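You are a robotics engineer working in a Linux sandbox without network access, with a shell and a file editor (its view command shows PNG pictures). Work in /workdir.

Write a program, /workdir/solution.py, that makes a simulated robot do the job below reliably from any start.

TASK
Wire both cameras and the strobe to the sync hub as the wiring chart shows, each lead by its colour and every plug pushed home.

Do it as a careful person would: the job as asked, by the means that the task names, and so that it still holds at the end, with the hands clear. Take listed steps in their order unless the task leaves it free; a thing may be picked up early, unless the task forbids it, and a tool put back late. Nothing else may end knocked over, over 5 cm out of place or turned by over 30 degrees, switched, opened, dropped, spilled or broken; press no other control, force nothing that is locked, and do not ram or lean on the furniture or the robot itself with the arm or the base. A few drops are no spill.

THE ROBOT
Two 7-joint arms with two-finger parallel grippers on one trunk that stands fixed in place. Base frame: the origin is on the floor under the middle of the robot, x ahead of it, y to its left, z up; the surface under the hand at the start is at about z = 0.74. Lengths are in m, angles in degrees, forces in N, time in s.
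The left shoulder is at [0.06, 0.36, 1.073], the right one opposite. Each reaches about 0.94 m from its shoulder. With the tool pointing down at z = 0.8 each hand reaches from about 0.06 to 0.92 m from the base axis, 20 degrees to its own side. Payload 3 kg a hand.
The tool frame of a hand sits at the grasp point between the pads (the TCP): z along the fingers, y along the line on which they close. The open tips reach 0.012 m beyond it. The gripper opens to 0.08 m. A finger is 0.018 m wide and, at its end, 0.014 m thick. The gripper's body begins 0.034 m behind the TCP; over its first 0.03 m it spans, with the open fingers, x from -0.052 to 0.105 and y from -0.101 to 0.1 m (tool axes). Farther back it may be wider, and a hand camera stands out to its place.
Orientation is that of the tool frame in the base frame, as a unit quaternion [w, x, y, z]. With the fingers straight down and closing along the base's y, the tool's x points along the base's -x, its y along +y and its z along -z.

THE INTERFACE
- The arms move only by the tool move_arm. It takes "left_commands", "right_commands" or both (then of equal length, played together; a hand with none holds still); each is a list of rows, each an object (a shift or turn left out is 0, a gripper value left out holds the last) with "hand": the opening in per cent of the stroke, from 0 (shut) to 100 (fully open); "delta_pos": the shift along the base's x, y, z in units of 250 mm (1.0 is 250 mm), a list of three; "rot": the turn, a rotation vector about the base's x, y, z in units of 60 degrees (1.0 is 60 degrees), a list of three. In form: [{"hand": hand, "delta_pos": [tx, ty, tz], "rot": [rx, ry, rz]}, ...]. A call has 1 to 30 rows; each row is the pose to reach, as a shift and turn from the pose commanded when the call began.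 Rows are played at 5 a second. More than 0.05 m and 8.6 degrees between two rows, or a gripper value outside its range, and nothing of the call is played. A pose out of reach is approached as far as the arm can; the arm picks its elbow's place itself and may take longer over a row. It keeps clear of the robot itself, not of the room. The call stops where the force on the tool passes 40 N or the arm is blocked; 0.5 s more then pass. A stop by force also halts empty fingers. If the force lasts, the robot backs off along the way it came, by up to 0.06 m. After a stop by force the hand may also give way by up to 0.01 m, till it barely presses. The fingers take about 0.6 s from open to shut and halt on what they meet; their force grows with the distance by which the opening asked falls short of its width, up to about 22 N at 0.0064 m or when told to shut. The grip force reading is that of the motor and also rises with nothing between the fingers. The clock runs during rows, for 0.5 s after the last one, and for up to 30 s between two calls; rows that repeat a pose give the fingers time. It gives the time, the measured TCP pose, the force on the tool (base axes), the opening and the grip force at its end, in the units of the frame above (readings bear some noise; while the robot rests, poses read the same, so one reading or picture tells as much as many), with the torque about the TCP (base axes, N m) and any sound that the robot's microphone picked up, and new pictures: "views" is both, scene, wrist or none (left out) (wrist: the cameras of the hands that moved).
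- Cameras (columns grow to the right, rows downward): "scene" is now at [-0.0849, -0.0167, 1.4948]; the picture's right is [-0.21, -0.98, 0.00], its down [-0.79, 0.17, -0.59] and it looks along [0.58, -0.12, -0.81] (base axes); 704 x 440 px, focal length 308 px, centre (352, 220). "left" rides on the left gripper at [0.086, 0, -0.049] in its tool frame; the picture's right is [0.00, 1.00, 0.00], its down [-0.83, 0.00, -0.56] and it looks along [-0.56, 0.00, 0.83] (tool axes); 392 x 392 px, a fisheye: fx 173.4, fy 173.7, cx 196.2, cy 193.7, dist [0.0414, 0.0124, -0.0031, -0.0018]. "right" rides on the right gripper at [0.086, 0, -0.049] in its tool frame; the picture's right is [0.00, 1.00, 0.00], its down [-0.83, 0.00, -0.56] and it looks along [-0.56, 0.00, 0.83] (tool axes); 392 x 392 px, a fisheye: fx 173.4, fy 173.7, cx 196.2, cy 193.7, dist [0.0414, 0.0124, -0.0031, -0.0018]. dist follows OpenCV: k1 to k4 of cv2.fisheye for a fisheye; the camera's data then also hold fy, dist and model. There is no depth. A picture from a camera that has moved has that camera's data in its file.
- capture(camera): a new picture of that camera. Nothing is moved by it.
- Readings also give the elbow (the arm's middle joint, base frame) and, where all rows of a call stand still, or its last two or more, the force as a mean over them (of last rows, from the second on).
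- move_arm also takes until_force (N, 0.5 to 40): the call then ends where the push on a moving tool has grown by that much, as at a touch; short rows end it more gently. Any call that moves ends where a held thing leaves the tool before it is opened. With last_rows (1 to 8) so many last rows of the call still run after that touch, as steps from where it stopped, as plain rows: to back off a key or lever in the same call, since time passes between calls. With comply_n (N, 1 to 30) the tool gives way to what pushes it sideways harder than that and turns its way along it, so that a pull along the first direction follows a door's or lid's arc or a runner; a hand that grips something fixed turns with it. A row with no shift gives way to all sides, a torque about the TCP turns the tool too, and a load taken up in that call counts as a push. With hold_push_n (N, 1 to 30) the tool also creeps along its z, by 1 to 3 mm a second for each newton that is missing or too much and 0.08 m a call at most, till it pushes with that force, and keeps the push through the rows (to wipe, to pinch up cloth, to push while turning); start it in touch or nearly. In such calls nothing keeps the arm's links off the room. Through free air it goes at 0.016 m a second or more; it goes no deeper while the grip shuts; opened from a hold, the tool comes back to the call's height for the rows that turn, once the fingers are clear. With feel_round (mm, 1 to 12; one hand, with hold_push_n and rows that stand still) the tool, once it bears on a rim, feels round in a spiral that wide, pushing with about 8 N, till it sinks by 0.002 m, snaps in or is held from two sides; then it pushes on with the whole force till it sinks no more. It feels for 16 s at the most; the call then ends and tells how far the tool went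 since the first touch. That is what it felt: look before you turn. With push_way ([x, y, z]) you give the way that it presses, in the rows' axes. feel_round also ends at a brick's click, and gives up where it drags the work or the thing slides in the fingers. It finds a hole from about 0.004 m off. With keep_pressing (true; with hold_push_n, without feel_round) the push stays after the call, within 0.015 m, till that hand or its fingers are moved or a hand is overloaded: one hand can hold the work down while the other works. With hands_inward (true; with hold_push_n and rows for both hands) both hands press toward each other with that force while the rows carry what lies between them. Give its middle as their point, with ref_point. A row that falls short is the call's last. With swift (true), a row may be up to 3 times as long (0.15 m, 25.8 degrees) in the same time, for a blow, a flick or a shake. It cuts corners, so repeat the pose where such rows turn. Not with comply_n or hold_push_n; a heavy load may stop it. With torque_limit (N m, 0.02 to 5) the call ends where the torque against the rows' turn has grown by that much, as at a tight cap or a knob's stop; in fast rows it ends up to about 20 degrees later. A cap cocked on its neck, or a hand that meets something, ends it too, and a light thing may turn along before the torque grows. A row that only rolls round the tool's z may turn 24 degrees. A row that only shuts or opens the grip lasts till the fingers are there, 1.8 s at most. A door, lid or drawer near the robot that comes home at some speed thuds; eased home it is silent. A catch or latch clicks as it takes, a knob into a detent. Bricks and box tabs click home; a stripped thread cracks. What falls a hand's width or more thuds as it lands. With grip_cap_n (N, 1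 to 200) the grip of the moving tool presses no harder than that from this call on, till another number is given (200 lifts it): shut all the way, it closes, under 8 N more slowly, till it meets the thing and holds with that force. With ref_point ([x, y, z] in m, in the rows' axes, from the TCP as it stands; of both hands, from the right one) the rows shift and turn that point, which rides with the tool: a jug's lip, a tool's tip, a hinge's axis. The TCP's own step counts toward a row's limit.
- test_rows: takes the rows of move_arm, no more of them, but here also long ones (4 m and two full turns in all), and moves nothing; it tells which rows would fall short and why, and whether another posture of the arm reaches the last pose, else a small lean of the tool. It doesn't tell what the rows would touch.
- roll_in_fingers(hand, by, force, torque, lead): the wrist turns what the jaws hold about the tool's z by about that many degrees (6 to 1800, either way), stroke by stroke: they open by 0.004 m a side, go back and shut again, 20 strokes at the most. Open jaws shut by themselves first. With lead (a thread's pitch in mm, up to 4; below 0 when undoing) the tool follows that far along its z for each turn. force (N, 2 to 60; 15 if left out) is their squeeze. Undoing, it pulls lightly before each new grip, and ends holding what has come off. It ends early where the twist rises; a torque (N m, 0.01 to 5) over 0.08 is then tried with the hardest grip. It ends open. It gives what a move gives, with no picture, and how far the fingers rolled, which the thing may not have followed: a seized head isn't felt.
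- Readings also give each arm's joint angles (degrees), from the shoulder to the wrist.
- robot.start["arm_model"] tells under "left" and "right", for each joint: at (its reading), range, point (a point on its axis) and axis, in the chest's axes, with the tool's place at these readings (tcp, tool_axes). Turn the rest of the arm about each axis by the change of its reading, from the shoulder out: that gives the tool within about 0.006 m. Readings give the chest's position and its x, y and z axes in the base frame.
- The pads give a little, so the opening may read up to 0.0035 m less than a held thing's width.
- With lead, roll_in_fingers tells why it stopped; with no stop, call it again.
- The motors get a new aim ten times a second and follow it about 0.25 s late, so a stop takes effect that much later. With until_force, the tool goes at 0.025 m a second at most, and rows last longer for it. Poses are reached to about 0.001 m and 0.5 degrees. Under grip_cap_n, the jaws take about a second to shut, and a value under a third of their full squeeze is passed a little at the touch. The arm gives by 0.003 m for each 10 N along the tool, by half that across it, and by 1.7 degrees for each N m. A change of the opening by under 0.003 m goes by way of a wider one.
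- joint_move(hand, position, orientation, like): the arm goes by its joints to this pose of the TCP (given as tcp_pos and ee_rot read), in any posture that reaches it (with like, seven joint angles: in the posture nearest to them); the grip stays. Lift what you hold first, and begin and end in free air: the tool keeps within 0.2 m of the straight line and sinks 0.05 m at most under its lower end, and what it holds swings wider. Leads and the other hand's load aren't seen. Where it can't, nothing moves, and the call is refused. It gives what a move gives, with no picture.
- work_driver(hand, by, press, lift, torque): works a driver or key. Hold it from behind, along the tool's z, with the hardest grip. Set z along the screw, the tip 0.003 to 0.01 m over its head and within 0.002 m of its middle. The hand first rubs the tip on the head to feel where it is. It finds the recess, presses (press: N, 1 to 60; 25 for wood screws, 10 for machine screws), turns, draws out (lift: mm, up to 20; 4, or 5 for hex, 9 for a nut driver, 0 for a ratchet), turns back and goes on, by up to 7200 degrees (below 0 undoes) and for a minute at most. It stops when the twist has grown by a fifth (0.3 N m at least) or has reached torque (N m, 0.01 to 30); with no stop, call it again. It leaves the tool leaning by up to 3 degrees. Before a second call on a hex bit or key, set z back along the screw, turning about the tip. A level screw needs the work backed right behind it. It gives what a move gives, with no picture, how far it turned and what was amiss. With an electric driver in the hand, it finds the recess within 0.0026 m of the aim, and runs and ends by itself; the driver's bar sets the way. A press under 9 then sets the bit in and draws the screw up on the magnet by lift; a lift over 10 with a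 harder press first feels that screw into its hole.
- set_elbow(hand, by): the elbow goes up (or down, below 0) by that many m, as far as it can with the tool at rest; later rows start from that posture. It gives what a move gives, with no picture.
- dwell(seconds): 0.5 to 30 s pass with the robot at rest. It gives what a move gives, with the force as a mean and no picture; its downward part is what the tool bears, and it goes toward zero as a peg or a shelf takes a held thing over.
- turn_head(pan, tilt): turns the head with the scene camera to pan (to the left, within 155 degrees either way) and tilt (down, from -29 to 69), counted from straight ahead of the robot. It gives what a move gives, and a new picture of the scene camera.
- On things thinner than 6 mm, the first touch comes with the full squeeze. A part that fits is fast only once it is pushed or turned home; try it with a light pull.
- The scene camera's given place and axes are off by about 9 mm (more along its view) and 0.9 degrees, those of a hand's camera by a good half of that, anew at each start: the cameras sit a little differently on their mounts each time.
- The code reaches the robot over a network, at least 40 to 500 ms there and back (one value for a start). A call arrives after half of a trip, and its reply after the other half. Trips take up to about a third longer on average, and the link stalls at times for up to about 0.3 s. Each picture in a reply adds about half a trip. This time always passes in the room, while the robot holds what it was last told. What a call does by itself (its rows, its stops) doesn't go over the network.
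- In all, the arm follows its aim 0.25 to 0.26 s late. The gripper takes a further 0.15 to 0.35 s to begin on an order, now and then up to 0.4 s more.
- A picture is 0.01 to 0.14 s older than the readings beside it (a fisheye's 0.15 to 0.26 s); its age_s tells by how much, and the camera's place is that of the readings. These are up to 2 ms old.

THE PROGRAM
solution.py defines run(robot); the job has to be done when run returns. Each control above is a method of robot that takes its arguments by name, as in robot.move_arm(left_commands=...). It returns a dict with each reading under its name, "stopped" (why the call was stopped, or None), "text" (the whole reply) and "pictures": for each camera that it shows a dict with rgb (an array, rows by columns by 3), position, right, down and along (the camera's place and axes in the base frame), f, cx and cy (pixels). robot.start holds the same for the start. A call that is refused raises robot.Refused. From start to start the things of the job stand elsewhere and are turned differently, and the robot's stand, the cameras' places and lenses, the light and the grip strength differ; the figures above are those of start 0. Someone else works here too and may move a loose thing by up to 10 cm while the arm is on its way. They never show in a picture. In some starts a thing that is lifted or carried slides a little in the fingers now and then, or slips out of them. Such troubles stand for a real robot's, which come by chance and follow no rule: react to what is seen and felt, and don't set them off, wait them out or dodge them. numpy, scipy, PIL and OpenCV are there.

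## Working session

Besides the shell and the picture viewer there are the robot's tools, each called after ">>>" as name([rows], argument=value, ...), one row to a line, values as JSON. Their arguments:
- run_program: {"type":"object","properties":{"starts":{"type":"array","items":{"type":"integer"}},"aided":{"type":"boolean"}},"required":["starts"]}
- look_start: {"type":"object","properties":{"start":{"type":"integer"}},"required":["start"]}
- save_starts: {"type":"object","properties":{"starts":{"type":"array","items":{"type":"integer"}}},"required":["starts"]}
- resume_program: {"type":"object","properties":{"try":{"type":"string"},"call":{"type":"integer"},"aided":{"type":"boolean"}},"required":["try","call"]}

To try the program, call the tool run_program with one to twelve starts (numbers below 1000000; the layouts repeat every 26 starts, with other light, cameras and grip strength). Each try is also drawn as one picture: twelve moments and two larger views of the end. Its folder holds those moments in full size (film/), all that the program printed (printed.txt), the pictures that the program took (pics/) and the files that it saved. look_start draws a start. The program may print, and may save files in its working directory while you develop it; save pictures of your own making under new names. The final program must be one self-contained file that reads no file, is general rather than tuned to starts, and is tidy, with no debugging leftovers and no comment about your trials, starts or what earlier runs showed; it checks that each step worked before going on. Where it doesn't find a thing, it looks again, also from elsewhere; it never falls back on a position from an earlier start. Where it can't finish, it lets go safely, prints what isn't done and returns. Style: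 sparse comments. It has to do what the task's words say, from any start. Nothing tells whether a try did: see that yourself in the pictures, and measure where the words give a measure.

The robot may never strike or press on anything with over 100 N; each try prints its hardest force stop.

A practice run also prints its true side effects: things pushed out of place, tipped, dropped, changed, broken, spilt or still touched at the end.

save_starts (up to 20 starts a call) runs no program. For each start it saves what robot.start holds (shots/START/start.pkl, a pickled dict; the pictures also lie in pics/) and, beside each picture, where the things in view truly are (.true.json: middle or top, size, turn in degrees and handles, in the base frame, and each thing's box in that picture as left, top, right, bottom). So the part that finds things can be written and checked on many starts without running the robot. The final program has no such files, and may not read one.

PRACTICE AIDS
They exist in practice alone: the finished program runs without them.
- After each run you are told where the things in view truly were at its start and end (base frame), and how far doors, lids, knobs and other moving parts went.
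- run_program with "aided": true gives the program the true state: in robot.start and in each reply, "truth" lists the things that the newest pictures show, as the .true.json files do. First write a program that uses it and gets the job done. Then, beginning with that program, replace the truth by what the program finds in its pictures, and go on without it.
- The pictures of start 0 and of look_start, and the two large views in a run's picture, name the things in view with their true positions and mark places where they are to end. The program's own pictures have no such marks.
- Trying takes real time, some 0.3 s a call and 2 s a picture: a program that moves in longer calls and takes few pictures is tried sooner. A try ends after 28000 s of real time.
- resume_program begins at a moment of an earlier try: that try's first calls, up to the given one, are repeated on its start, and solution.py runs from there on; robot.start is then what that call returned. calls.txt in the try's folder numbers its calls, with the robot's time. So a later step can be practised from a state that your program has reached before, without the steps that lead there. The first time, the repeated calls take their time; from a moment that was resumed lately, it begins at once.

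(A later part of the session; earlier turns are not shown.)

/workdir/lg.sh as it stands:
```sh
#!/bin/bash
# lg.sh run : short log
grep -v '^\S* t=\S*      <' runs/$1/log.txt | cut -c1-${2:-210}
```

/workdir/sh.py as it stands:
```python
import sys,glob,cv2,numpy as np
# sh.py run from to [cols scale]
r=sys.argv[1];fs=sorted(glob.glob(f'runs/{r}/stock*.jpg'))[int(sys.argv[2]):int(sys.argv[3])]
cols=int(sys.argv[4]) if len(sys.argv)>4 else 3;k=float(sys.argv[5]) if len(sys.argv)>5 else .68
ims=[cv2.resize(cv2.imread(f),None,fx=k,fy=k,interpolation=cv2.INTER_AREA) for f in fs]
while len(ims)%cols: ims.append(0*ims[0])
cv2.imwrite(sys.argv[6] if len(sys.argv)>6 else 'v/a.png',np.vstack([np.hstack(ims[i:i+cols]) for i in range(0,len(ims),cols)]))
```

>>> run_program(starts=[0,12,20,4,8,9,10,11,15,18,22,25], aided=true)

```text
start 0: the program ran to its end; ended at 1223 s after 496 calls; force stops 1, the hardest at 40 N; side effects: none; picture: runs/023_start0/film.png
truly, at the start (base frame, m): red lead middle [0.305, -0.132, 0.743]; red plug middle [0.294, 0.041, 0.747], turned 4.0 degrees; red plug middle [0.316, -0.305, 0.747], turned -176.0 degrees; green lead middle [0.434, -0.247, 0.744]; green plug middle [0.507, -0.057, 0.746], turned -22.0 degrees; green plug middle [0.382, -0.443, 0.746], turned 165.0 degrees; white lead middle [0.421, -0.067, 0.744]; white plug middle [0.371, 0.112, 0.746], turned 16.0 degrees; white plug middle [0.496, -0.236, 0.747], turned -147.0 degrees; blue lead middle [0.451, -0.217, 0.743]; blue plug middle [0.421, -0.02, 0.747], turned -9.0 degrees; blue plug middle [0.497, -0.415, 0.747], turned -174.0 degrees; yellow lead middle [0.441, 0.007, 0.744]; yellow plug middle [0.464, 0.179, 0.746], turned -6.0 degrees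; yellow plug middle [0.387, -0.157, 0.746], turned 151.0 degrees; wiring chart middle [0.749, -0.148, 0.873], turned -90.0 degrees
truly, at the end (base frame, m): red lead middle [0.444, 0.109, 0.767]; red plug middle [0.532, 0.185, 0.78], turned -90.0 degrees; red plug middle [0.533, 0.038, 0.78], turned -90.0 degrees; green lead middle [0.445, -0.266, 0.763]; green plug middle [0.533, -0.142, 0.78], turned -89.0 degrees; green plug middle [0.533, -0.389, 0.78], turned -92.0 degrees; white lead middle [0.443, -0.149, 0.768]; white plug middle [0.531, -0.052, 0.78], turned 90.0 degrees; white plug middle [0.531, -0.247, 0.78], turned 90.0 degrees; blue lead middle [0.445, -0.216, 0.762]; blue plug middle [0.533, -0.097, 0.78], turned -90.0 degrees; blue plug middle [0.533, -0.345, 0.78], turned -90.0 degrees; yellow lead middle [0.445, 0.065, 0.765]; yellow plug middle [0.533, 0.142, 0.78], turned -91.0 degrees; yellow plug middle [0.533, -0.007, 0.78], turned -90.0 degrees; motion logger middle [0.385, -0.57, 0.748], turned -10.0 degrees
A yellow plug is in its socket.
A yellow plug is in its socket.
A red plug is in its socket.
A red plug is in its socket.
Setback: the fingers do not hold just the green cable.
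A green plug is in its socket.
A green plug is in its socket.
A blue plug is in its socket.
A blue plug is in its socket.
Setback: the white cable is not where it seemed to be.
Setback: the fingers do not hold the white plug squarely.
A white plug is in its socket.
A white plug is in its socket.
All five leads are wired.

start 12: the program ran to its end; ended at 1235 s after 461 calls; force stops 0; side effects: none; picture: runs/023_start12/film.png
truly, at the start (base frame, m): red lead middle [0.284, -0.026, 0.743]; red plug middle [0.288, 0.147, 0.747], turned -1.0 degrees; red plug middle [0.281, -0.2, 0.747], turned 179.0 degrees; green lead middle [0.324, -0.106, 0.743]; green plug middle [0.347, 0.097, 0.746], turned -6.0 degrees; green plug middle [0.303, -0.308, 0.746], turned 174.0 degrees; white lead middle [0.479, -0.02, 0.744]; white plug middle [0.46, 0.164, 0.746], turned -2.0 degrees; white plug middle [0.549, -0.189, 0.746], turned -145.0 degrees; blue lead middle [0.446, -0.195, 0.743]; blue plug middle [0.413, 0.006, 0.747], turned 9.0 degrees; blue plug middle [0.476, -0.396, 0.747], turned -172.0 degrees; yellow lead middle [0.468, -0.116, 0.744]; yellow plug middle [0.536, 0.042, 0.746], turned -15.0 degrees; yellow plug middle [0.363, -0.253, 0.746], turned 133.0 degrees; logger battery middle [0.505, -0.58, 0.748], turned 7.0 degrees
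truly, at the end (base frame, m): red lead middle [0.444, 0.108, 0.767]; red plug middle [0.532, 0.185, 0.78], turned -89.0 degrees; red plug middle [0.533, 0.038, 0.78], turned -90.0 degrees; green lead middle [0.444, -0.267, 0.764]; green plug middle [0.533, -0.142, 0.78], turned -90.0 degrees; green plug middle [0.533, -0.389, 0.78], turned -90.0 degrees; white lead middle [0.45, -0.159, 0.761]; white plug middle [0.531, -0.052, 0.78], turned -90.0 degrees; white plug middle [0.531, -0.247, 0.78], turned -90.0 degrees; blue lead middle [0.445, -0.22, 0.761]; blue plug middle [0.532, -0.097, 0.78], turned -89.0 degrees; blue plug middle [0.533, -0.345, 0.78], turned -90.0 degrees; yellow lead middle [0.444, 0.065, 0.765]; yellow plug middle [0.533, 0.141, 0.78], turned -91.0 degrees; yellow plug middle [0.533, -0.007, 0.78], turned -90.0 degrees; motion logger middle [0.385, -0.57, 0.748], turned -10.0 degrees
A white plug is in its socket.
A white plug is in its socket.
A blue plug is in its socket.
A blue plug is in its socket.
A yellow plug is in its socket.
A yellow plug is in its socket.
A green plug is in its socket.
A green plug is in its socket.
A red plug is in its socket.
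A red plug is in its socket.
All five leads are wired.

start 20: the program ran to its end; ended at 1145 s after 413 calls; force stops 0; side effects: none; picture: runs/023_start20/film.png
truly, at the start (base frame, m): red lead middle [0.436, 0.111, 0.743]; red plug middle [0.438, 0.284, 0.747], turned -1.0 degrees; red plug middle [0.434, -0.063, 0.747], turned 179.0 degrees; green lead middle [0.515, -0.069, 0.743]; green plug middle [0.498, 0.134, 0.746], turned 5.0 degrees; green plug middle [0.533, -0.273, 0.746], turned -175.0 degrees; white lead middle [0.594, -0.106, 0.743]; white plug middle [0.598, 0.081, 0.746], turned -1.0 degrees; white plug middle [0.589, -0.292, 0.746], turned 179.0 degrees; blue lead middle [0.657, -0.151, 0.743]; blue plug middle [0.647, 0.052, 0.747], turned 4.0 degrees; blue plug middle [0.666, -0.354, 0.747], turned -177.0 degrees; yellow lead middle [0.64, -0.021, 0.744]; yellow plug middle [0.622, 0.152, 0.746], turned 1.0 degrees; yellow plug middle [0.68, -0.19, 0.746], turned -162.0 degrees; lens middle [0.565, 0.455, 0.759], turned 90.0 degrees
truly, at the end (base frame, m): red lead middle [0.63, 0.236, 0.807]; red plug middle [0.683, 0.285, 0.78], turned -90.0 degrees; red plug middle [0.682, 0.138, 0.78], turned -90.0 degrees; green lead middle [0.593, -0.167, 0.763]; green plug middle [0.683, -0.042, 0.78], turned -90.0 degrees; green plug middle [0.683, -0.289, 0.78], turned -90.0 degrees; white lead middle [0.594, -0.05, 0.759]; white plug middle [0.681, 0.048, 0.78], turned -90.0 degrees; white plug middle [0.681, -0.147, 0.78], turned -90.0 degrees; blue lead middle [0.595, -0.124, 0.762]; blue plug middle [0.683, 0.003, 0.78], turned -90.0 degrees; blue plug middle [0.683, -0.245, 0.78], turned -90.0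 degrees; yellow lead middle [0.594, 0.168, 0.77]; yellow plug middle [0.683, 0.241, 0.78], turned 89.0 degrees; yellow plug middle [0.683, 0.093, 0.78], turned 91.0 degrees; diffuser cap middle [0.485, 0.54, 0.746], turned 90.0 degrees
truly, parts that move: tag box left front ear turns from 90 (shut) to 0 (open) degrees: -0 at the start, -0 to -0 on the way, -0 at the end
Setback: something is in the way at the yellow cable.
Setback: something is in the way at the yellow cable.
A white plug is in its socket.
A white plug is in its socket.
A blue plug is in its socket.
A blue plug is in its socket.
A red plug is in its socket.
A red plug is in its socket.
A yellow plug is in its socket.
A yellow plug is in its socket.
A green plug is in its socket.
A green plug is in its socket.
All five leads are wired.

start 4: the program ran to its end; ended at 173 s after 111 calls; force stops 0; side effects: none; picture: runs/023_start4/film.png
truly, at the start (base frame, m): red lead middle [0.429, 0.057, 0.743]; red plug middle [0.458, 0.228, 0.747], turned -9.0 degrees; red plug middle [0.4, -0.114, 0.747], turned 170.0 degrees; green lead middle [0.426, -0.057, 0.744]; green plug middle [0.437, 0.147, 0.746], turned -4.0 degrees; green plug middle [0.416, -0.261, 0.746], turned 177.0 degrees; white lead middle [0.546, -0.125, 0.743]; white plug middle [0.549, 0.056, 0.746], turned 13.0 degrees; white plug middle [0.493, -0.303, 0.746], turned 162.0 degrees; blue lead middle [0.541, -0.121, 0.744]; blue plug middle [0.526, 0.081, 0.747], turned -5.0 degrees; blue plug middle [0.562, -0.322, 0.747], turned 176.0 degrees; yellow lead middle [0.613, -0.026, 0.743]; yellow plug middle [0.625, 0.148, 0.746], turned -2.0 degrees; yellow plug middle [0.602, -0.199, 0.746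], turned 176.0 degrees; logger battery middle [0.605, -0.53, 0.748], turned 7.0 degrees
truly, at the end (base frame, m): red lead middle [0.429, 0.057, 0.743]; red plug middle [0.458, 0.228, 0.747], turned -9.0 degrees; red plug middle [0.4, -0.114, 0.747], turned 170.0 degrees; green lead middle [0.426, -0.057, 0.744]; green plug middle [0.437, 0.147, 0.746], turned -4.0 degrees; green plug middle [0.416, -0.261, 0.746], turned 177.0 degrees; white lead middle [0.546, -0.125, 0.743]; white plug middle [0.549, 0.056, 0.746], turned 13.0 degrees; white plug middle [0.493, -0.303, 0.746], turned 162.0 degrees; blue lead middle [0.541, -0.121, 0.744]; blue plug middle [0.526, 0.081, 0.747], turned -5.0 degrees; blue plug middle [0.562, -0.322, 0.747], turned 176.0 degrees; yellow lead middle [0.613, -0.026, 0.743]; yellow plug middle [0.625, 0.148, 0.746], turned -2.0 degrees; yellow plug middle [0.602, -0.199, 0.746], turned 176.0 degrees; diffuser cap middle [0.435, 0.49, 0.746], turned 90.0 degrees
Looking again: the devices' lettering is not seen well enough.
Looking again: the devices' lettering is not seen well enough.
Looking again: the devices' lettering is not seen well enough.
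Looking again: the devices' lettering is not seen well enough.
Giving up: the devices or the chart were not found.
Not wired: red, blue, yellow, green, white.

start 8: the program ran to its end; ended at 1210 s after 406 calls; force stops 0; side effects: none; picture: runs/023_start8/film.png
truly, at the start (base frame, m): red lead middle [0.365, 0.178, 0.743]; red plug middle [0.372, 0.351, 0.747], turned -2.0 degrees; red plug middle [0.358, 0.004, 0.747], turned 178.0 degrees; green lead middle [0.417, -0.112, 0.743]; green plug middle [0.38, 0.089, 0.746], turned 9.0 degrees; green plug middle [0.465, -0.31, 0.746], turned -165.0 degrees; white lead middle [0.525, 0.129, 0.744]; white plug middle [0.498, 0.314, 0.746], turned 8.0 degrees; white plug middle [0.553, -0.055, 0.746], turned -174.0 degrees; blue lead middle [0.466, 0.028, 0.743]; blue plug middle [0.469, 0.232, 0.747], turned -1.0 degrees; blue plug middle [0.463, -0.175, 0.747], turned 179.0 degrees; yellow lead middle [0.538, 0.036, 0.743]; yellow plug middle [0.536, 0.21, 0.746], turned 2.0 degrees; yellow plug middle [0.542, -0.137, 0.746], turned -177.0 degrees; wiring chart middle [0.799, 0.152, 0.873], turned -91.0 degrees
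truly, at the end (base frame, m): red lead middle [0.494, 0.259, 0.766]; red plug middle [0.582, 0.335, 0.78], turned -90.0 degrees; red plug middle [0.582, 0.188, 0.78], turned -90.0 degrees; green lead middle [0.493, -0.118, 0.764]; green plug middle [0.583, 0.008, 0.78], turned -90.0 degrees; green plug middle [0.583, -0.239, 0.78], turned -90.0 degrees; white lead middle [0.495, -0.001, 0.76]; white plug middle [0.581, 0.098, 0.78], turned -90.0 degrees; white plug middle [0.581, -0.097, 0.78], turned -90.0 degrees; blue lead middle [0.494, -0.072, 0.762]; blue plug middle [0.582, 0.053, 0.78], turned -90.0 degrees; blue plug middle [0.583, -0.195, 0.78], turned -90.0 degrees; yellow lead middle [0.495, 0.215, 0.764]; yellow plug middle [0.583, 0.291, 0.78], turned -90.0 degrees; yellow plug middle [0.583, 0.143, 0.78], turned -90.0 degrees; knurled nut middle [0.385, 0.51, 0.748], turned 90.0 degrees
truly, parts that move: tag box left front ear turns from 90 (shut) to 0 (open) degrees: -0 at the start, -0 to -0 on the way, -0 at the end
A yellow plug is in its socket.
A yellow plug is in its socket.
A white plug is in its socket.
A white plug is in its socket.
A blue plug is in its socket.
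A blue plug is in its socket.
A green plug is in its socket.
A green plug is in its socket.
A red plug is in its socket.
A red plug is in its socket.
All five leads are wired.

start 9: the program ran to its end; ended at 1088 s after 387 calls; force stops 1, the hardest at 40 N; side effects: none; picture: runs/023_start9/film.png
truly, at the start (base frame, m): red lead middle [0.373, 0.134, 0.743]; red plug middle [0.412, 0.303, 0.747], turned -13.0 degrees; red plug middle [0.334, -0.035, 0.747], turned 167.0 degrees; green lead middle [0.383, 0.003, 0.743]; green plug middle [0.376, 0.207, 0.746], turned 1.0 degrees; green plug middle [0.393, -0.201, 0.746], turned -178.0 degrees; white lead middle [0.495, 0.043, 0.743]; white plug middle [0.483, 0.229, 0.746], turned 3.0 degrees; white plug middle [0.506, -0.144, 0.747], turned -176.0 degrees; blue lead middle [0.503, -0.1, 0.743]; blue plug middle [0.54, 0.1, 0.747], turned -11.0 degrees; blue plug middle [0.465, -0.3, 0.747], turned 169.0 degrees; yellow lead middle [0.56, 0.072, 0.743]; yellow plug middle [0.55, 0.245, 0.746], turned 3.0 degrees; yellow plug middle [0.571, -0.102, 0.746], turned -177.0 degrees; wiring chart middle [0.817, -0.019, 0.873], turned -84.0 degrees
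truly, at the end (base frame, m): red lead middle [0.494, 0.259, 0.767]; red plug middle [0.582, 0.335, 0.78], turned -90.0 degrees; red plug middle [0.582, 0.188, 0.78], turned -90.0 degrees; green lead middle [0.494, -0.117, 0.763]; green plug middle [0.583, 0.008, 0.78], turned -90.0 degrees; green plug middle [0.583, -0.239, 0.78], turned -90.0 degrees; white lead middle [0.494, -0.004, 0.76]; white plug middle [0.581, 0.098, 0.78], turned -91.0 degrees; white plug middle [0.581, -0.097, 0.78], turned -89.0 degrees; blue lead middle [0.496, -0.072, 0.76]; blue plug middle [0.582, 0.053, 0.78], turned -90.0 degrees; blue plug middle [0.582, -0.195, 0.78], turned -89.0 degrees; yellow lead middle [0.494, 0.216, 0.768]; yellow plug middle [0.583, 0.291, 0.78], turned 90.0 degrees; yellow plug middle [0.583, 0.143, 0.78], turned 90.0 degrees; knurled nut middle [0.385, 0.51, 0.748], turned 90.0 degrees
truly, parts that move: tag box left front ear turns from 90 (shut) to 0 (open) degrees: -0 at the start, -0 to -0 on the way, -0 at the end
A yellow plug is in its socket.
A yellow plug is in its socket.
A blue plug is in its socket.
A blue plug is in its socket.
A white plug is in its socket.
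Setback: the white plug did not go home.
A white plug is in its socket.
A green plug is in its socket.
A green plug is in its socket.
A red plug is in its socket.
A red plug is in its socket.
All five leads are wired.

start 10: the program ran to its end; ended at 1026 s after 431 calls; force stops 0; side effects: none; picture: runs/023_start10/film.png
truly, at the start (base frame, m): red lead middle [0.374, 0.199, 0.743]; red plug middle [0.413, 0.368, 0.747], turned -13.0 degrees; red plug middle [0.334, 0.03, 0.747], turned 167.0 degrees; green lead middle [0.424, -0.093, 0.744]; green plug middle [0.413, 0.111, 0.746], turned 1.0 degrees; green plug middle [0.435, -0.296, 0.746], turned -178.0 degrees; white lead middle [0.409, 0.048, 0.744]; white plug middle [0.403, 0.232, 0.746], turned 9.0 degrees; white plug middle [0.365, -0.131, 0.746], turned 161.0 degrees; blue lead middle [0.455, 0.064, 0.743]; blue plug middle [0.416, 0.264, 0.747], turned 9.0 degrees; blue plug middle [0.479, -0.138, 0.747], turned 179.0 degrees; yellow lead middle [0.499, 0.177, 0.743]; yellow plug middle [0.471, 0.348, 0.746], turned 10.0 degrees; yellow plug middle [0.519, 0.005, 0.746], turned -172.0 degrees; lens middle [0.465, 0.505, 0.759], turned 90.0 degrees
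truly, at the end (base frame, m): red lead middle [0.494, 0.259, 0.767]; red plug middle [0.582, 0.335, 0.78], turned -90.0 degrees; red plug middle [0.582, 0.188, 0.78], turned -90.0 degrees; green lead middle [0.494, -0.117, 0.761]; green plug middle [0.583, 0.008, 0.78], turned -94.0 degrees; green plug middle [0.583, -0.239, 0.78], turned -89.0 degrees; white lead middle [0.493, -0.002, 0.764]; white plug middle [0.581, 0.098, 0.78], turned -91.0 degrees; white plug middle [0.581, -0.097, 0.78], turned -90.0 degrees; blue lead middle [0.503, -0.085, 0.767]; blue plug middle [0.583, 0.053, 0.78], turned -90.0 degrees; blue plug middle [0.583, -0.195, 0.78], turned -90.0 degrees; yellow lead middle [0.499, 0.204, 0.766]; yellow plug middle [0.583, 0.291, 0.78], turned -90.0 degrees; yellow plug middle [0.583, 0.143, 0.78], turned -91.0 degrees; knurled nut middle [0.385, 0.51, 0.748], turned 90.0 degrees
truly, parts that move: tag box left front ear turns from 90 (shut) to 0 (open) degrees: -0 at the start, -0 to -0 on the way, -0 at the end
A yellow plug is in its socket.
Setback: something is in the way at the yellow plug.
A yellow plug is in its socket.
A blue plug is in its socket.
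Setback: something is in the way at the blue cable.
Setback: something is in the way at the blue plug.
A blue plug is in its socket.
A green plug is in its socket.
A green plug is in its socket.
A white plug is in its socket.
A white plug is in its socket.
A red plug is in its socket.
A red plug is in its socket.
All five leads are wired.

start 11: the program ran to its end; ended at 1001 s after 373 calls; force stops 0; side effects: none; picture: runs/023_start11/film.png
truly, at the start (base frame, m): red lead middle [0.403, -0.104, 0.743]; red plug middle [0.405, 0.07, 0.747], turned -1.0 degrees; red plug middle [0.401, -0.277, 0.747], turned 179.0 degrees; green lead middle [0.461, -0.198, 0.743]; green plug middle [0.426, 0.003, 0.746], turned 9.0 degrees; green plug middle [0.494, -0.399, 0.746], turned -175.0 degrees; white lead middle [0.465, 0.029, 0.743]; white plug middle [0.435, 0.213, 0.746], turned 9.0 degrees; white plug middle [0.516, -0.149, 0.747], turned -157.0 degrees; blue lead middle [0.498, -0.111, 0.743]; blue plug middle [0.534, 0.089, 0.747], turned -9.0 degrees; blue plug middle [0.453, -0.309, 0.747], turned 164.0 degrees; yellow lead middle [0.612, 0.034, 0.743]; yellow plug middle [0.617, 0.208, 0.746], turned -1.0 degrees; yellow plug middle [0.608, -0.14, 0.746], turned 179.0 degrees; lens middle [0.515, 0.405, 0.759], turned 90.0 degrees
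truly, at the end (base frame, m): red lead middle [0.547, 0.169, 0.77]; red plug middle [0.632, 0.235, 0.78], turned -90.0 degrees; red plug middle [0.632, 0.088, 0.78], turned -90.0 degrees; green lead middle [0.544, -0.217, 0.764]; green plug middle [0.633, -0.092, 0.78], turned -90.0 degrees; green plug middle [0.633, -0.339, 0.78], turned -90.0 degrees; white lead middle [0.543, -0.102, 0.761]; white plug middle [0.631, -0.002, 0.78], turned -90.0 degrees; white plug middle [0.631, -0.197, 0.78], turned -89.0 degrees; blue lead middle [0.545, -0.173, 0.762]; blue plug middle [0.633, -0.047, 0.78], turned -90.0 degrees; blue plug middle [0.632, -0.295, 0.78], turned -90.0 degrees; yellow lead middle [0.543, 0.119, 0.771]; yellow plug middle [0.633, 0.191, 0.78], turned 90.0 degrees; yellow plug middle [0.633, 0.043, 0.78], turned 90.0 degrees; diffuser cap middle [0.435, 0.49, 0.746], turned 90.0 degrees
A red plug is in its socket.
A red plug is in its socket.
A yellow plug is in its socket.
A yellow plug is in its socket.
A white plug is in its socket.
A white plug is in its socket.
A blue plug is in its socket.
A blue plug is in its socket.
A green plug is in its socket.
A green plug is in its socket.
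All five leads are wired.

start 15: the program ran to its end; ended at 1138 s after 447 calls; force stops 0; side effects: none; picture: runs/023_start15/film.png
truly, at the start (base frame, m): red lead middle [0.481, 0.193, 0.743]; red plug middle [0.515, 0.363, 0.747], turned -11.0 degrees; red plug middle [0.448, 0.023, 0.747], turned 169.0 degrees; green lead middle [0.488, 0.07, 0.743]; green plug middle [0.485, 0.274, 0.746], turned 1.0 degrees; green plug middle [0.493, -0.134, 0.746], turned -179.0 degrees; white lead middle [0.625, -0.057, 0.745]; white plug middle [0.515, 0.067, 0.747], turned 70.0 degrees; white plug middle [0.628, -0.231, 0.746], turned 163.0 degrees; blue lead middle [0.608, -0.011, 0.743]; blue plug middle [0.64, 0.189, 0.747], turned -4.0 degrees; blue plug middle [0.576, -0.211, 0.747], turned 176.0 degrees; yellow lead middle [0.587, 0.155, 0.743]; yellow plug middle [0.613, 0.327, 0.746], turned -8.0 degrees; yellow plug middle [0.537, -0.011, 0.746], turned 158.0 degrees; logger battery middle [0.655, -0.43, 0.748], turned 7.0 degrees
truly, at the end (base frame, m): red lead middle [0.594, 0.26, 0.767]; red plug middle [0.682, 0.335, 0.78], turned -90.0 degrees; red plug middle [0.682, 0.188, 0.78], turned -90.0 degrees; green lead middle [0.594, -0.116, 0.762]; green plug middle [0.683, 0.008, 0.78], turned -90.0 degrees; green plug middle [0.683, -0.239, 0.78], turned -90.0 degrees; white lead middle [0.599, 0.012, 0.76]; white plug middle [0.681, 0.098, 0.78], turned 91.0 degrees; white plug middle [0.681, -0.097, 0.78], turned 89.0 degrees; blue lead middle [0.596, -0.072, 0.759]; blue plug middle [0.682, 0.053, 0.78], turned -90.0 degrees; blue plug middle [0.683, -0.195, 0.78], turned -90.0 degrees; yellow lead middle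 [0.595, 0.212, 0.763]; yellow plug middle [0.683, 0.291, 0.78], turned -90.0 degrees; yellow plug middle [0.683, 0.143, 0.78], turned -89.0 degrees; knurled nut middle [0.485, 0.51, 0.748], turned 90.0 degrees
truly, parts that move: tag box left front ear turns from 90 (shut) to 0 (open) degrees: -0 at the start, -0 to -0 on the way, -0 at the end
A yellow plug is in its socket.
Setback: the lead slipped out of the fingers.
A blue plug is in its socket.
A blue plug is in its socket.
A white plug is in its socket.
A white plug is in its socket.
A green plug is in its socket.
A green plug is in its socket.
A red plug is in its socket.
A red plug is in its socket.
All five leads are wired.

start 18: the program ran to its end; ended at 977 s after 355 calls; force stops 0; side effects: sync green lead a on the floor; sync green lead b on the floor; picture: runs/023_start18/film.png
truly, at the start (base frame, m): red lead middle [0.366, 0.194, 0.743]; red plug middle [0.377, 0.367, 0.747], turned -3.0 degrees; red plug middle [0.349, 0.022, 0.747], turned 171.0 degrees; green lead middle [0.357, -0.007, 0.743]; green plug middle [0.39, 0.194, 0.746], turned -9.0 degrees; green plug middle [0.324, -0.208, 0.746], turned 171.0 degrees; white lead middle [0.446, 0.043, 0.744]; white plug middle [0.456, 0.23, 0.746], turned -1.0 degrees; white plug middle [0.445, -0.143, 0.746], turned -180.0 degrees; blue lead middle [0.465, 0.099, 0.743]; blue plug middle [0.435, 0.3, 0.747], turned 1.0 degrees; blue plug middle [0.5, -0.101, 0.747], turned -171.0 degrees; yellow lead middle [0.557, 0.23, 0.743]; yellow plug middle [0.568, 0.404, 0.746], turned -3.0 degrees; yellow plug middle [0.548, 0.057, 0.746], turned 177.0 degrees; lens middle [0.465, 0.505, 0.759], turned 90.0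 degrees
truly, at the end (base frame, m): red lead middle [0.494, 0.258, 0.768]; red plug middle [0.582, 0.335, 0.78], turned -90.0 degrees; red plug middle [0.583, 0.188, 0.78], turned -90.0 degrees; green lead middle [0.263, 0.071, 0.068]; white lead middle [0.495, 0.002, 0.765]; white plug middle [0.581, 0.098, 0.78], turned 90.0 degrees; white plug middle [0.581, -0.097, 0.78], turned 90.0 degrees; blue lead middle [0.499, -0.083, 0.771]; blue plug middle [0.582, 0.053, 0.78], turned -89.0 degrees; blue plug middle [0.582, -0.195, 0.78], turned -91.0 degrees; yellow lead middle [0.494, 0.219, 0.769]; yellow plug middle [0.583, 0.291, 0.78], turned 89.0 degrees; yellow plug middle [0.583, 0.143, 0.78], turned 90.0 degrees; knurled nut middle [0.385, 0.51, 0.748], turned 90.0 degrees; diffuser cap middle [0.385, 0.59, 0.746], turned 90.0 degrees; lens middle [0.465, 0.505, 0.759], turned 90.0 degrees
truly, parts that move: tag box left front ear turns from 90 (shut) to 0 (open) degrees: -0 at the start, -0 to -0 on the way, -0 at the end
A yellow plug is in its socket.
A yellow plug is in its socket.
A red plug is in its socket.
A red plug is in its socket.
A blue plug is in its socket.
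A blue plug is in its socket.
A white plug is in its socket.
A white plug is in its socket.
Giving up: no way is found to go on.
Not wired: green.

start 22: the program ran to its end; ended at 957 s after 381 calls; force stops 0; side effects: none; picture: runs/023_start22/film.png
truly, at the start (base frame, m): red lead middle [0.368, 0.211, 0.743]; red plug middle [0.406, 0.38, 0.747], turned -13.0 degrees; red plug middle [0.331, 0.041, 0.747], turned 167.0 degrees; green lead middle [0.397, -0.008, 0.743]; green plug middle [0.412, 0.194, 0.746], turned -13.0 degrees; green plug middle [0.419, -0.21, 0.746], turned -174.0 degrees; white lead middle [0.524, 0.058, 0.743]; white plug middle [0.565, 0.239, 0.746], turned -18.0 degrees; white plug middle [0.508, -0.127, 0.746], turned 177.0 degrees; blue lead middle [0.556, -0.036, 0.743]; blue plug middle [0.574, 0.167, 0.747], turned -2.0 degrees; blue plug middle [0.54, -0.238, 0.747], turned 176.0 degrees; yellow lead middle [0.535, 0.167, 0.745]; yellow plug middle [0.519, 0.338, 0.746], turned -5.0 degrees; yellow plug middle [0.585, 0.001, 0.746], turned -163.0 degrees; lens middle [0.465, 0.505, 0.759], turned 90.0 degrees
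truly, at the end (base frame, m): red lead middle [0.493, 0.258, 0.768]; red plug middle [0.582, 0.335, 0.78], turned -89.0 degrees; red plug middle [0.582, 0.188, 0.78], turned -90.0 degrees; green lead middle [0.493, -0.118, 0.766]; green plug middle [0.583, 0.008, 0.78], turned -89.0 degrees; green plug middle [0.583, -0.239, 0.78], turned -90.0 degrees; white lead middle [0.494, 0.004, 0.765]; white plug middle [0.581, 0.098, 0.78], turned 91.0 degrees; white plug middle [0.581, -0.097, 0.78], turned 89.0 degrees; blue lead middle [0.495, -0.072, 0.762]; blue plug middle [0.582, 0.054, 0.78], turned -90.0 degrees; blue plug middle [0.582, -0.195, 0.78], turned -90.0 degrees; yellow lead middle [0.495, 0.222, 0.769]; yellow plug middle [0.583, 0.291, 0.78], turned 90.0 degrees; yellow plug middle [0.583, 0.143, 0.78], turned 90.0 degrees; knurled nut middle [0.385, 0.51, 0.748], turned 90.0 degrees
truly, parts that move: tag box left front ear turns from 90 (shut) to 0 (open) degrees: -0 at the start, -0 to -0 on the way, -0 at the end
Setback: the lead slipped out of the fingers.
A blue plug is in its socket.
A blue plug is in its socket.
A white plug is in its socket.
A white plug is in its socket.
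A yellow plug is in its socket.
A yellow plug is in its socket.
A green plug is in its socket.
A green plug is in its socket.
A red plug is in its socket.
A red plug is in its socket.
All five leads are wired.

start 25: the program ran to its end; ended at 1341 s after 512 calls; force stops 0; side effects: none; picture: runs/023_start25/film.png
truly, at the start (base frame, m): red lead middle [0.385, 0.066, 0.743]; red plug middle [0.409, 0.238, 0.747], turned -8.0 degrees; red plug middle [0.362, -0.106, 0.747], turned 172.0 degrees; green lead middle [0.333, -0.098, 0.743]; green plug middle [0.323, 0.105, 0.746], turned 3.0 degrees; green plug middle [0.344, -0.302, 0.746], turned -177.0 degrees; white lead middle [0.442, -0.16, 0.744]; white plug middle [0.411, 0.022, 0.746], turned -3.0 degrees; white plug middle [0.505, -0.336, 0.746], turned -160.0 degrees; blue lead middle [0.472, -0.112, 0.743]; blue plug middle [0.502, 0.089, 0.747], turned -13.0 degrees; blue plug middle [0.439, -0.313, 0.747], turned 171.0 degrees; yellow lead middle [0.491, -0.011, 0.743]; yellow plug middle [0.485, 0.163, 0.746], turned -1.0 degrees; yellow plug middle [0.496, -0.185, 0.746], turned -180.0 degrees; wiring chart middle [0.848, -0.013, 0.873], turned -97.0 degrees
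truly, at the end (base frame, m): red lead middle [0.494, 0.16, 0.767]; red plug middle [0.582, 0.235, 0.78], turned -90.0 degrees; red plug middle [0.582, 0.088, 0.78], turned -90.0 degrees; green lead middle [0.505, -0.233, 0.767]; green plug middle [0.583, -0.092, 0.78], turned -89.0 degrees; green plug middle [0.583, -0.339, 0.78], turned -91.0 degrees; white lead middle [0.493, -0.103, 0.763]; white plug middle [0.581, -0.002, 0.78], turned -90.0 degrees; white plug middle [0.581, -0.197, 0.78], turned -89.0 degrees; blue lead middle [0.496, -0.172, 0.759]; blue plug middle [0.582, -0.047, 0.78], turned -90.0 degrees; blue plug middle [0.583, -0.295, 0.78], turned -90.0 degrees; yellow lead middle [0.499, 0.132, 0.768]; yellow plug middle [0.583, 0.191, 0.78], turned -90.0 degrees; yellow plug middle [0.583, 0.043, 0.78], turned -90.0 degrees; diffuser cap middle [0.385, 0.49, 0.746], turned 90.0 degrees
A yellow plug is in its socket.
A yellow plug is in its socket.
A blue plug is in its socket.
A blue plug is in its socket.
Setback: something is in the way at the white cable.
A red plug is in its socket.
A red plug is in its socket.
A green plug is in its socket.
Setback: something is in the way at the green plug.
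Setback: something is in the way at the green plug.
Setback: something is in the way at the green plug.
A green plug is in its socket.
A white plug is in its socket.
A white plug is in its socket.
All five leads are wired.
```

```bash
cd /workdir && ./lg.sh 023_start18 170 | grep -E 'STOCK|MISSING|text|TROUBLE|pinch|rake|move_plug' | grep -v snap | grep -B8 -m1 MISSING; python sh.py 023_start18 0 9 3 0.6 v/b.png; grep -h SHORT runs/023*/log.txt | cut -c1-500
```

```text
[33 t=60] STOCK 0 home 0 7.1s pic 041_right
[33 t=60] rake yellow P([-0.0209  0.144   0.014 ] yaw-0) .
[46 t=97] STOCK 1 home 0 4.8s pic 058_right
[46 t=97] pinch yellow P([-0.0613  0.2186  0.0138] yaw29) 0.04156452676216031 P([-0.1925  0.2386  0.0318] yaw79)
[60 t=143] STOCK 2 home 0 5.1s pic 076_right
[84 t=213] STOCK 3 home 1 8.5s pic 105_right
[84 t=213]      MISSING white
```

View /workdir/v/b.png

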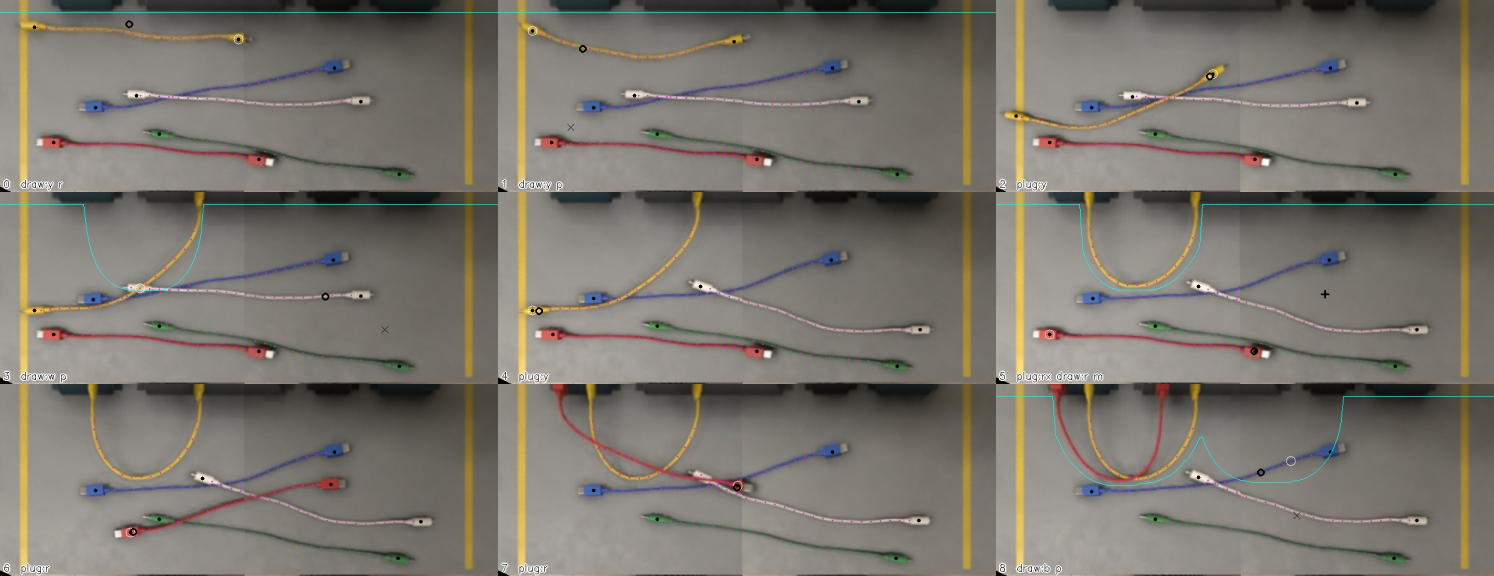

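```bash
cd /workdir && ls && wc -l src/*.py && ./lg.sh 023_start18 200 | tail -70
```

```text
build.sh
cal0.npz
cal0.py
cam.py
cases.pkl
core.py
crop.py
data.py
dev.sh
devhook.py
devlib.py
ed.py
exp2.py
exp3.py
exp4.py
explib.py
ikid.py
kin.py
ld.py
lg.sh
mont.py
old_f_job.py.bak
pics
runs
sh.py
shots
solution.py
src
src_ctx4
st.py
start0
t1.py
t10.py
t11.py
t12.py
t13.py
t14.py
t15.py
t16.py
t17.py
t18.py
t19.py
t2.py
t20.py
t21.py
t22.py
t23.py
t3.py
t4.py
t5.py
t6.py
t7.py
t8.py
t9.py
v
  146 src/a_base.py
  111 src/b_rig.py
  295 src/c_leads.py
  200 src/d_arms.py
  117 src/e_hand.py
  225 src/f_layout.py
  423 src/g_job.py
 1517 total
[178 t=489] STOCK 8 home 4 3.9s pic 213_right
[178 t=489] draw_out <blue [-0.1087 -0.132   0.002 ] h0 p0 s1.00> .
[178 t=489] pinch blue P([-0.1272 -0.082   0.012 ] yaw111) 0.013999999999999999 P([-0.2   -0.142  0.03 ] yaw111)
[182 t=503]   centred by [-0.  0.  0.]
[185 t=511]   down right P([-0.1272 -0.082   0.012 ] yaw111) open 0.0141 off [-0.3 -1.3  1.3]
[193 t=530] STOCK 9 home 4 3.8s pic 230_right
[193 t=530] plug_in <blue [-0.118 -0.228  0.006] h-30 p0 s1.11>
[199 t=549]   sight <blue [-0.1195 -0.228   0.0071] h-35 p0 s0.83> err(along,across,up) [-1.4  0.9 -0. ] h -0.5 p 0.1
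[202 t=558]   gripped left 0.0155 G(f1 l6 [-0.0038  0.      0.0071])
[206 t=577]    text heard: snap
[206 t=577]    press {'feel_round': 4} True [ 5.2 -0.7  0.2]
[206 t=577]   push True off [ 0.4 -0.4  0.5] open 0.0155
[212 t=588] STOCK 10 home 5 3.9s pic 250_right
[212 t=588] draw_out <blue [-0.166  0.034  0.006] h90 p0 s1.14> .
[212 t=588] pinch blue P([-0.1148 -0.212   0.012 ] yaw114) 0.013999999999999999 P([-0.12  -0.332  0.047] yaw114)
[216 t=602]   centred by [-5.5 -2.5  0. ]
[219 t=610]   down right P([-0.1203 -0.2145  0.012 ] yaw114) open 0.0141 off [1.7 0.3 0.4]
[227 t=630] STOCK 11 home 5 4.2s pic 267_right
[227 t=630] plug_in <blue [-0.166 -0.08   0.006] h90 p0 s1.16>
[233 t=645]   sight <blue [-0.1655 -0.0838  0.007 ] h91 p-0 s0.81> err(along,across,up) [-1.6 -0.7 -0.1] h -0.1 p -0.2
[236 t=654]   gripped left 0.0154 G(f1 l6 [-0.0024  0.      0.0096])
[240 t=671]    text heard: snap
[240 t=671]    press {'feel_round': 4} True [11.5 -0.8  0.2]
[240 t=671]   push True off [-1.3 -0.   0.1] open 0.0151
[246 t=682] STOCK 12 home 6 3.4s pic 287_right
[246 t=682] draw_out <white [-0.1041 -0.142   0.002 ] h0 p0 s1.00> .
[246 t=682] pinch white P([-0.1189 -0.054   0.012 ] yaw114) 0.013999999999999999 P([-0.23  -0.014  0.03 ] yaw114)
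[250 t=696]   centred by [-1.8 -0.8  0. ]
[252 t=703]   down right P([-0.1207 -0.0548  0.012 ] yaw114) open 0.0144 off [1.9 1.3 0.5]
[254 t=713]    text heard: thud, thud
[264 t=730] STOCK 13 home 6 6.6s pic 306_right
[264 t=730]      MISSING green
[264 t=730] draw_out <white [-0.118 -0.196  0.002] h0 p0 s1.00> .
[264 t=730] move_plug <white [-0.144 -0.29   0.006] h-110 p0 s1.08> <white [-0.1813 -0.41    0.0065] h-90 p0 s1.00>
[270 t=746]   sight <white [-0.1435 -0.2874  0.0077] h-113 p2 s0.80> err(along,across,up) [-0.9  0.4  0.6] h 180.0 p 2.1
[274 t=757]   gripped right 0.0119 G(f1 l6 [-0.0059  0.      0.0061])
[275 t=765] lay_down right P([-0.1813 -0.4041  0.0126] yaw90)
[287 t=789] STOCK 14 home 6 6.6s pic 331_right
[287 t=789]      MISSING green
[287 t=789] draw_out <white [-0.1141 -0.23    0.002 ] h0 p0 s1.00> .
[287 t=789] pinch white P([-0.136 -0.112  0.012] yaw110) 0.013999999999999999 P([-0.21  -0.032  0.03 ] yaw110)
[291 t=803]   centred by [-2.8 -1.   0. ]
[294 t=811]   down right P([-0.1388 -0.113   0.012 ] yaw110) open 0.0142 off [0.8 1.8 0.5]
[306 t=838] STOCK 15 home 6 6.7s pic 351_right
[306 t=838]      MISSING green
[306 t=838] plug_in <white [-0.142 -0.328  0.006] h-110 p0 s1.09>
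[312 t=853]   sight <white [-0.1417 -0.3259  0.008 ] h-107 p1 s0.78> err(along,across,up) [-0.1 -0.   0.9] h 179.6 p 1.4
[315 t=863]   gripped right 0.0115 G(f1 l6 [-0.005   0.      0.0096])
[319 t=886]    text heard: snap
[319 t=886]    press {'feel_round': 4} True [ 6.2 -0.8  0.9]
[319 t=886]   push True off [ 0.8 -0.4  1.8] open 0.0115
[329 t=905] STOCK 16 home 7 7.2s pic 375_right
[329 t=905]      MISSING green
[329 t=905] plug_in <white [-0.252  0.056  0.006] h130 p0 s0.87>
[335 t=921]   sight <white [-0.2512  0.0568  0.0073] h128 p0 s0.77> err(along,across,up) [-0.5  0.4  0.3] h 179.5 p 0.4
[338 t=931]   gripped right 0.0117 G(f0 l6 [-0.0025  0.      0.0091])
[342 t=950]    text heard: snap
[342 t=950]    press {'feel_round': 4} True [9.8 0.1 0.6]
[342 t=950]   push True off [0.2 0.1 0.7] open 0.0117
[352 t=966] STOCK 17 home 8 6.5s pic 399_right
[352 t=966]      MISSING green
[354 t=977] FINAL red [-14.8 237.   40.1] 0 0
[354 t=977] FINAL yellow [-11.2 193.   40.1] 179 0
[354 t=977] FINAL red [-13.6  90.   40.1] 0 0
[354 t=977] FINAL yellow [-11.   45.   40.1] -180 0
[354 t=977] FINAL white [-14.9  -0.   40.1] -180 0
[354 t=977] FINAL blue [-14.3 -45.   40.1] 1 0
[354 t=977] FINAL white [ -14.6 -195.    40.1] -180 -1
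[354 t=977] FINAL blue [ -13.9 -293.    40.1] -1 0
[354 t=977] END
```

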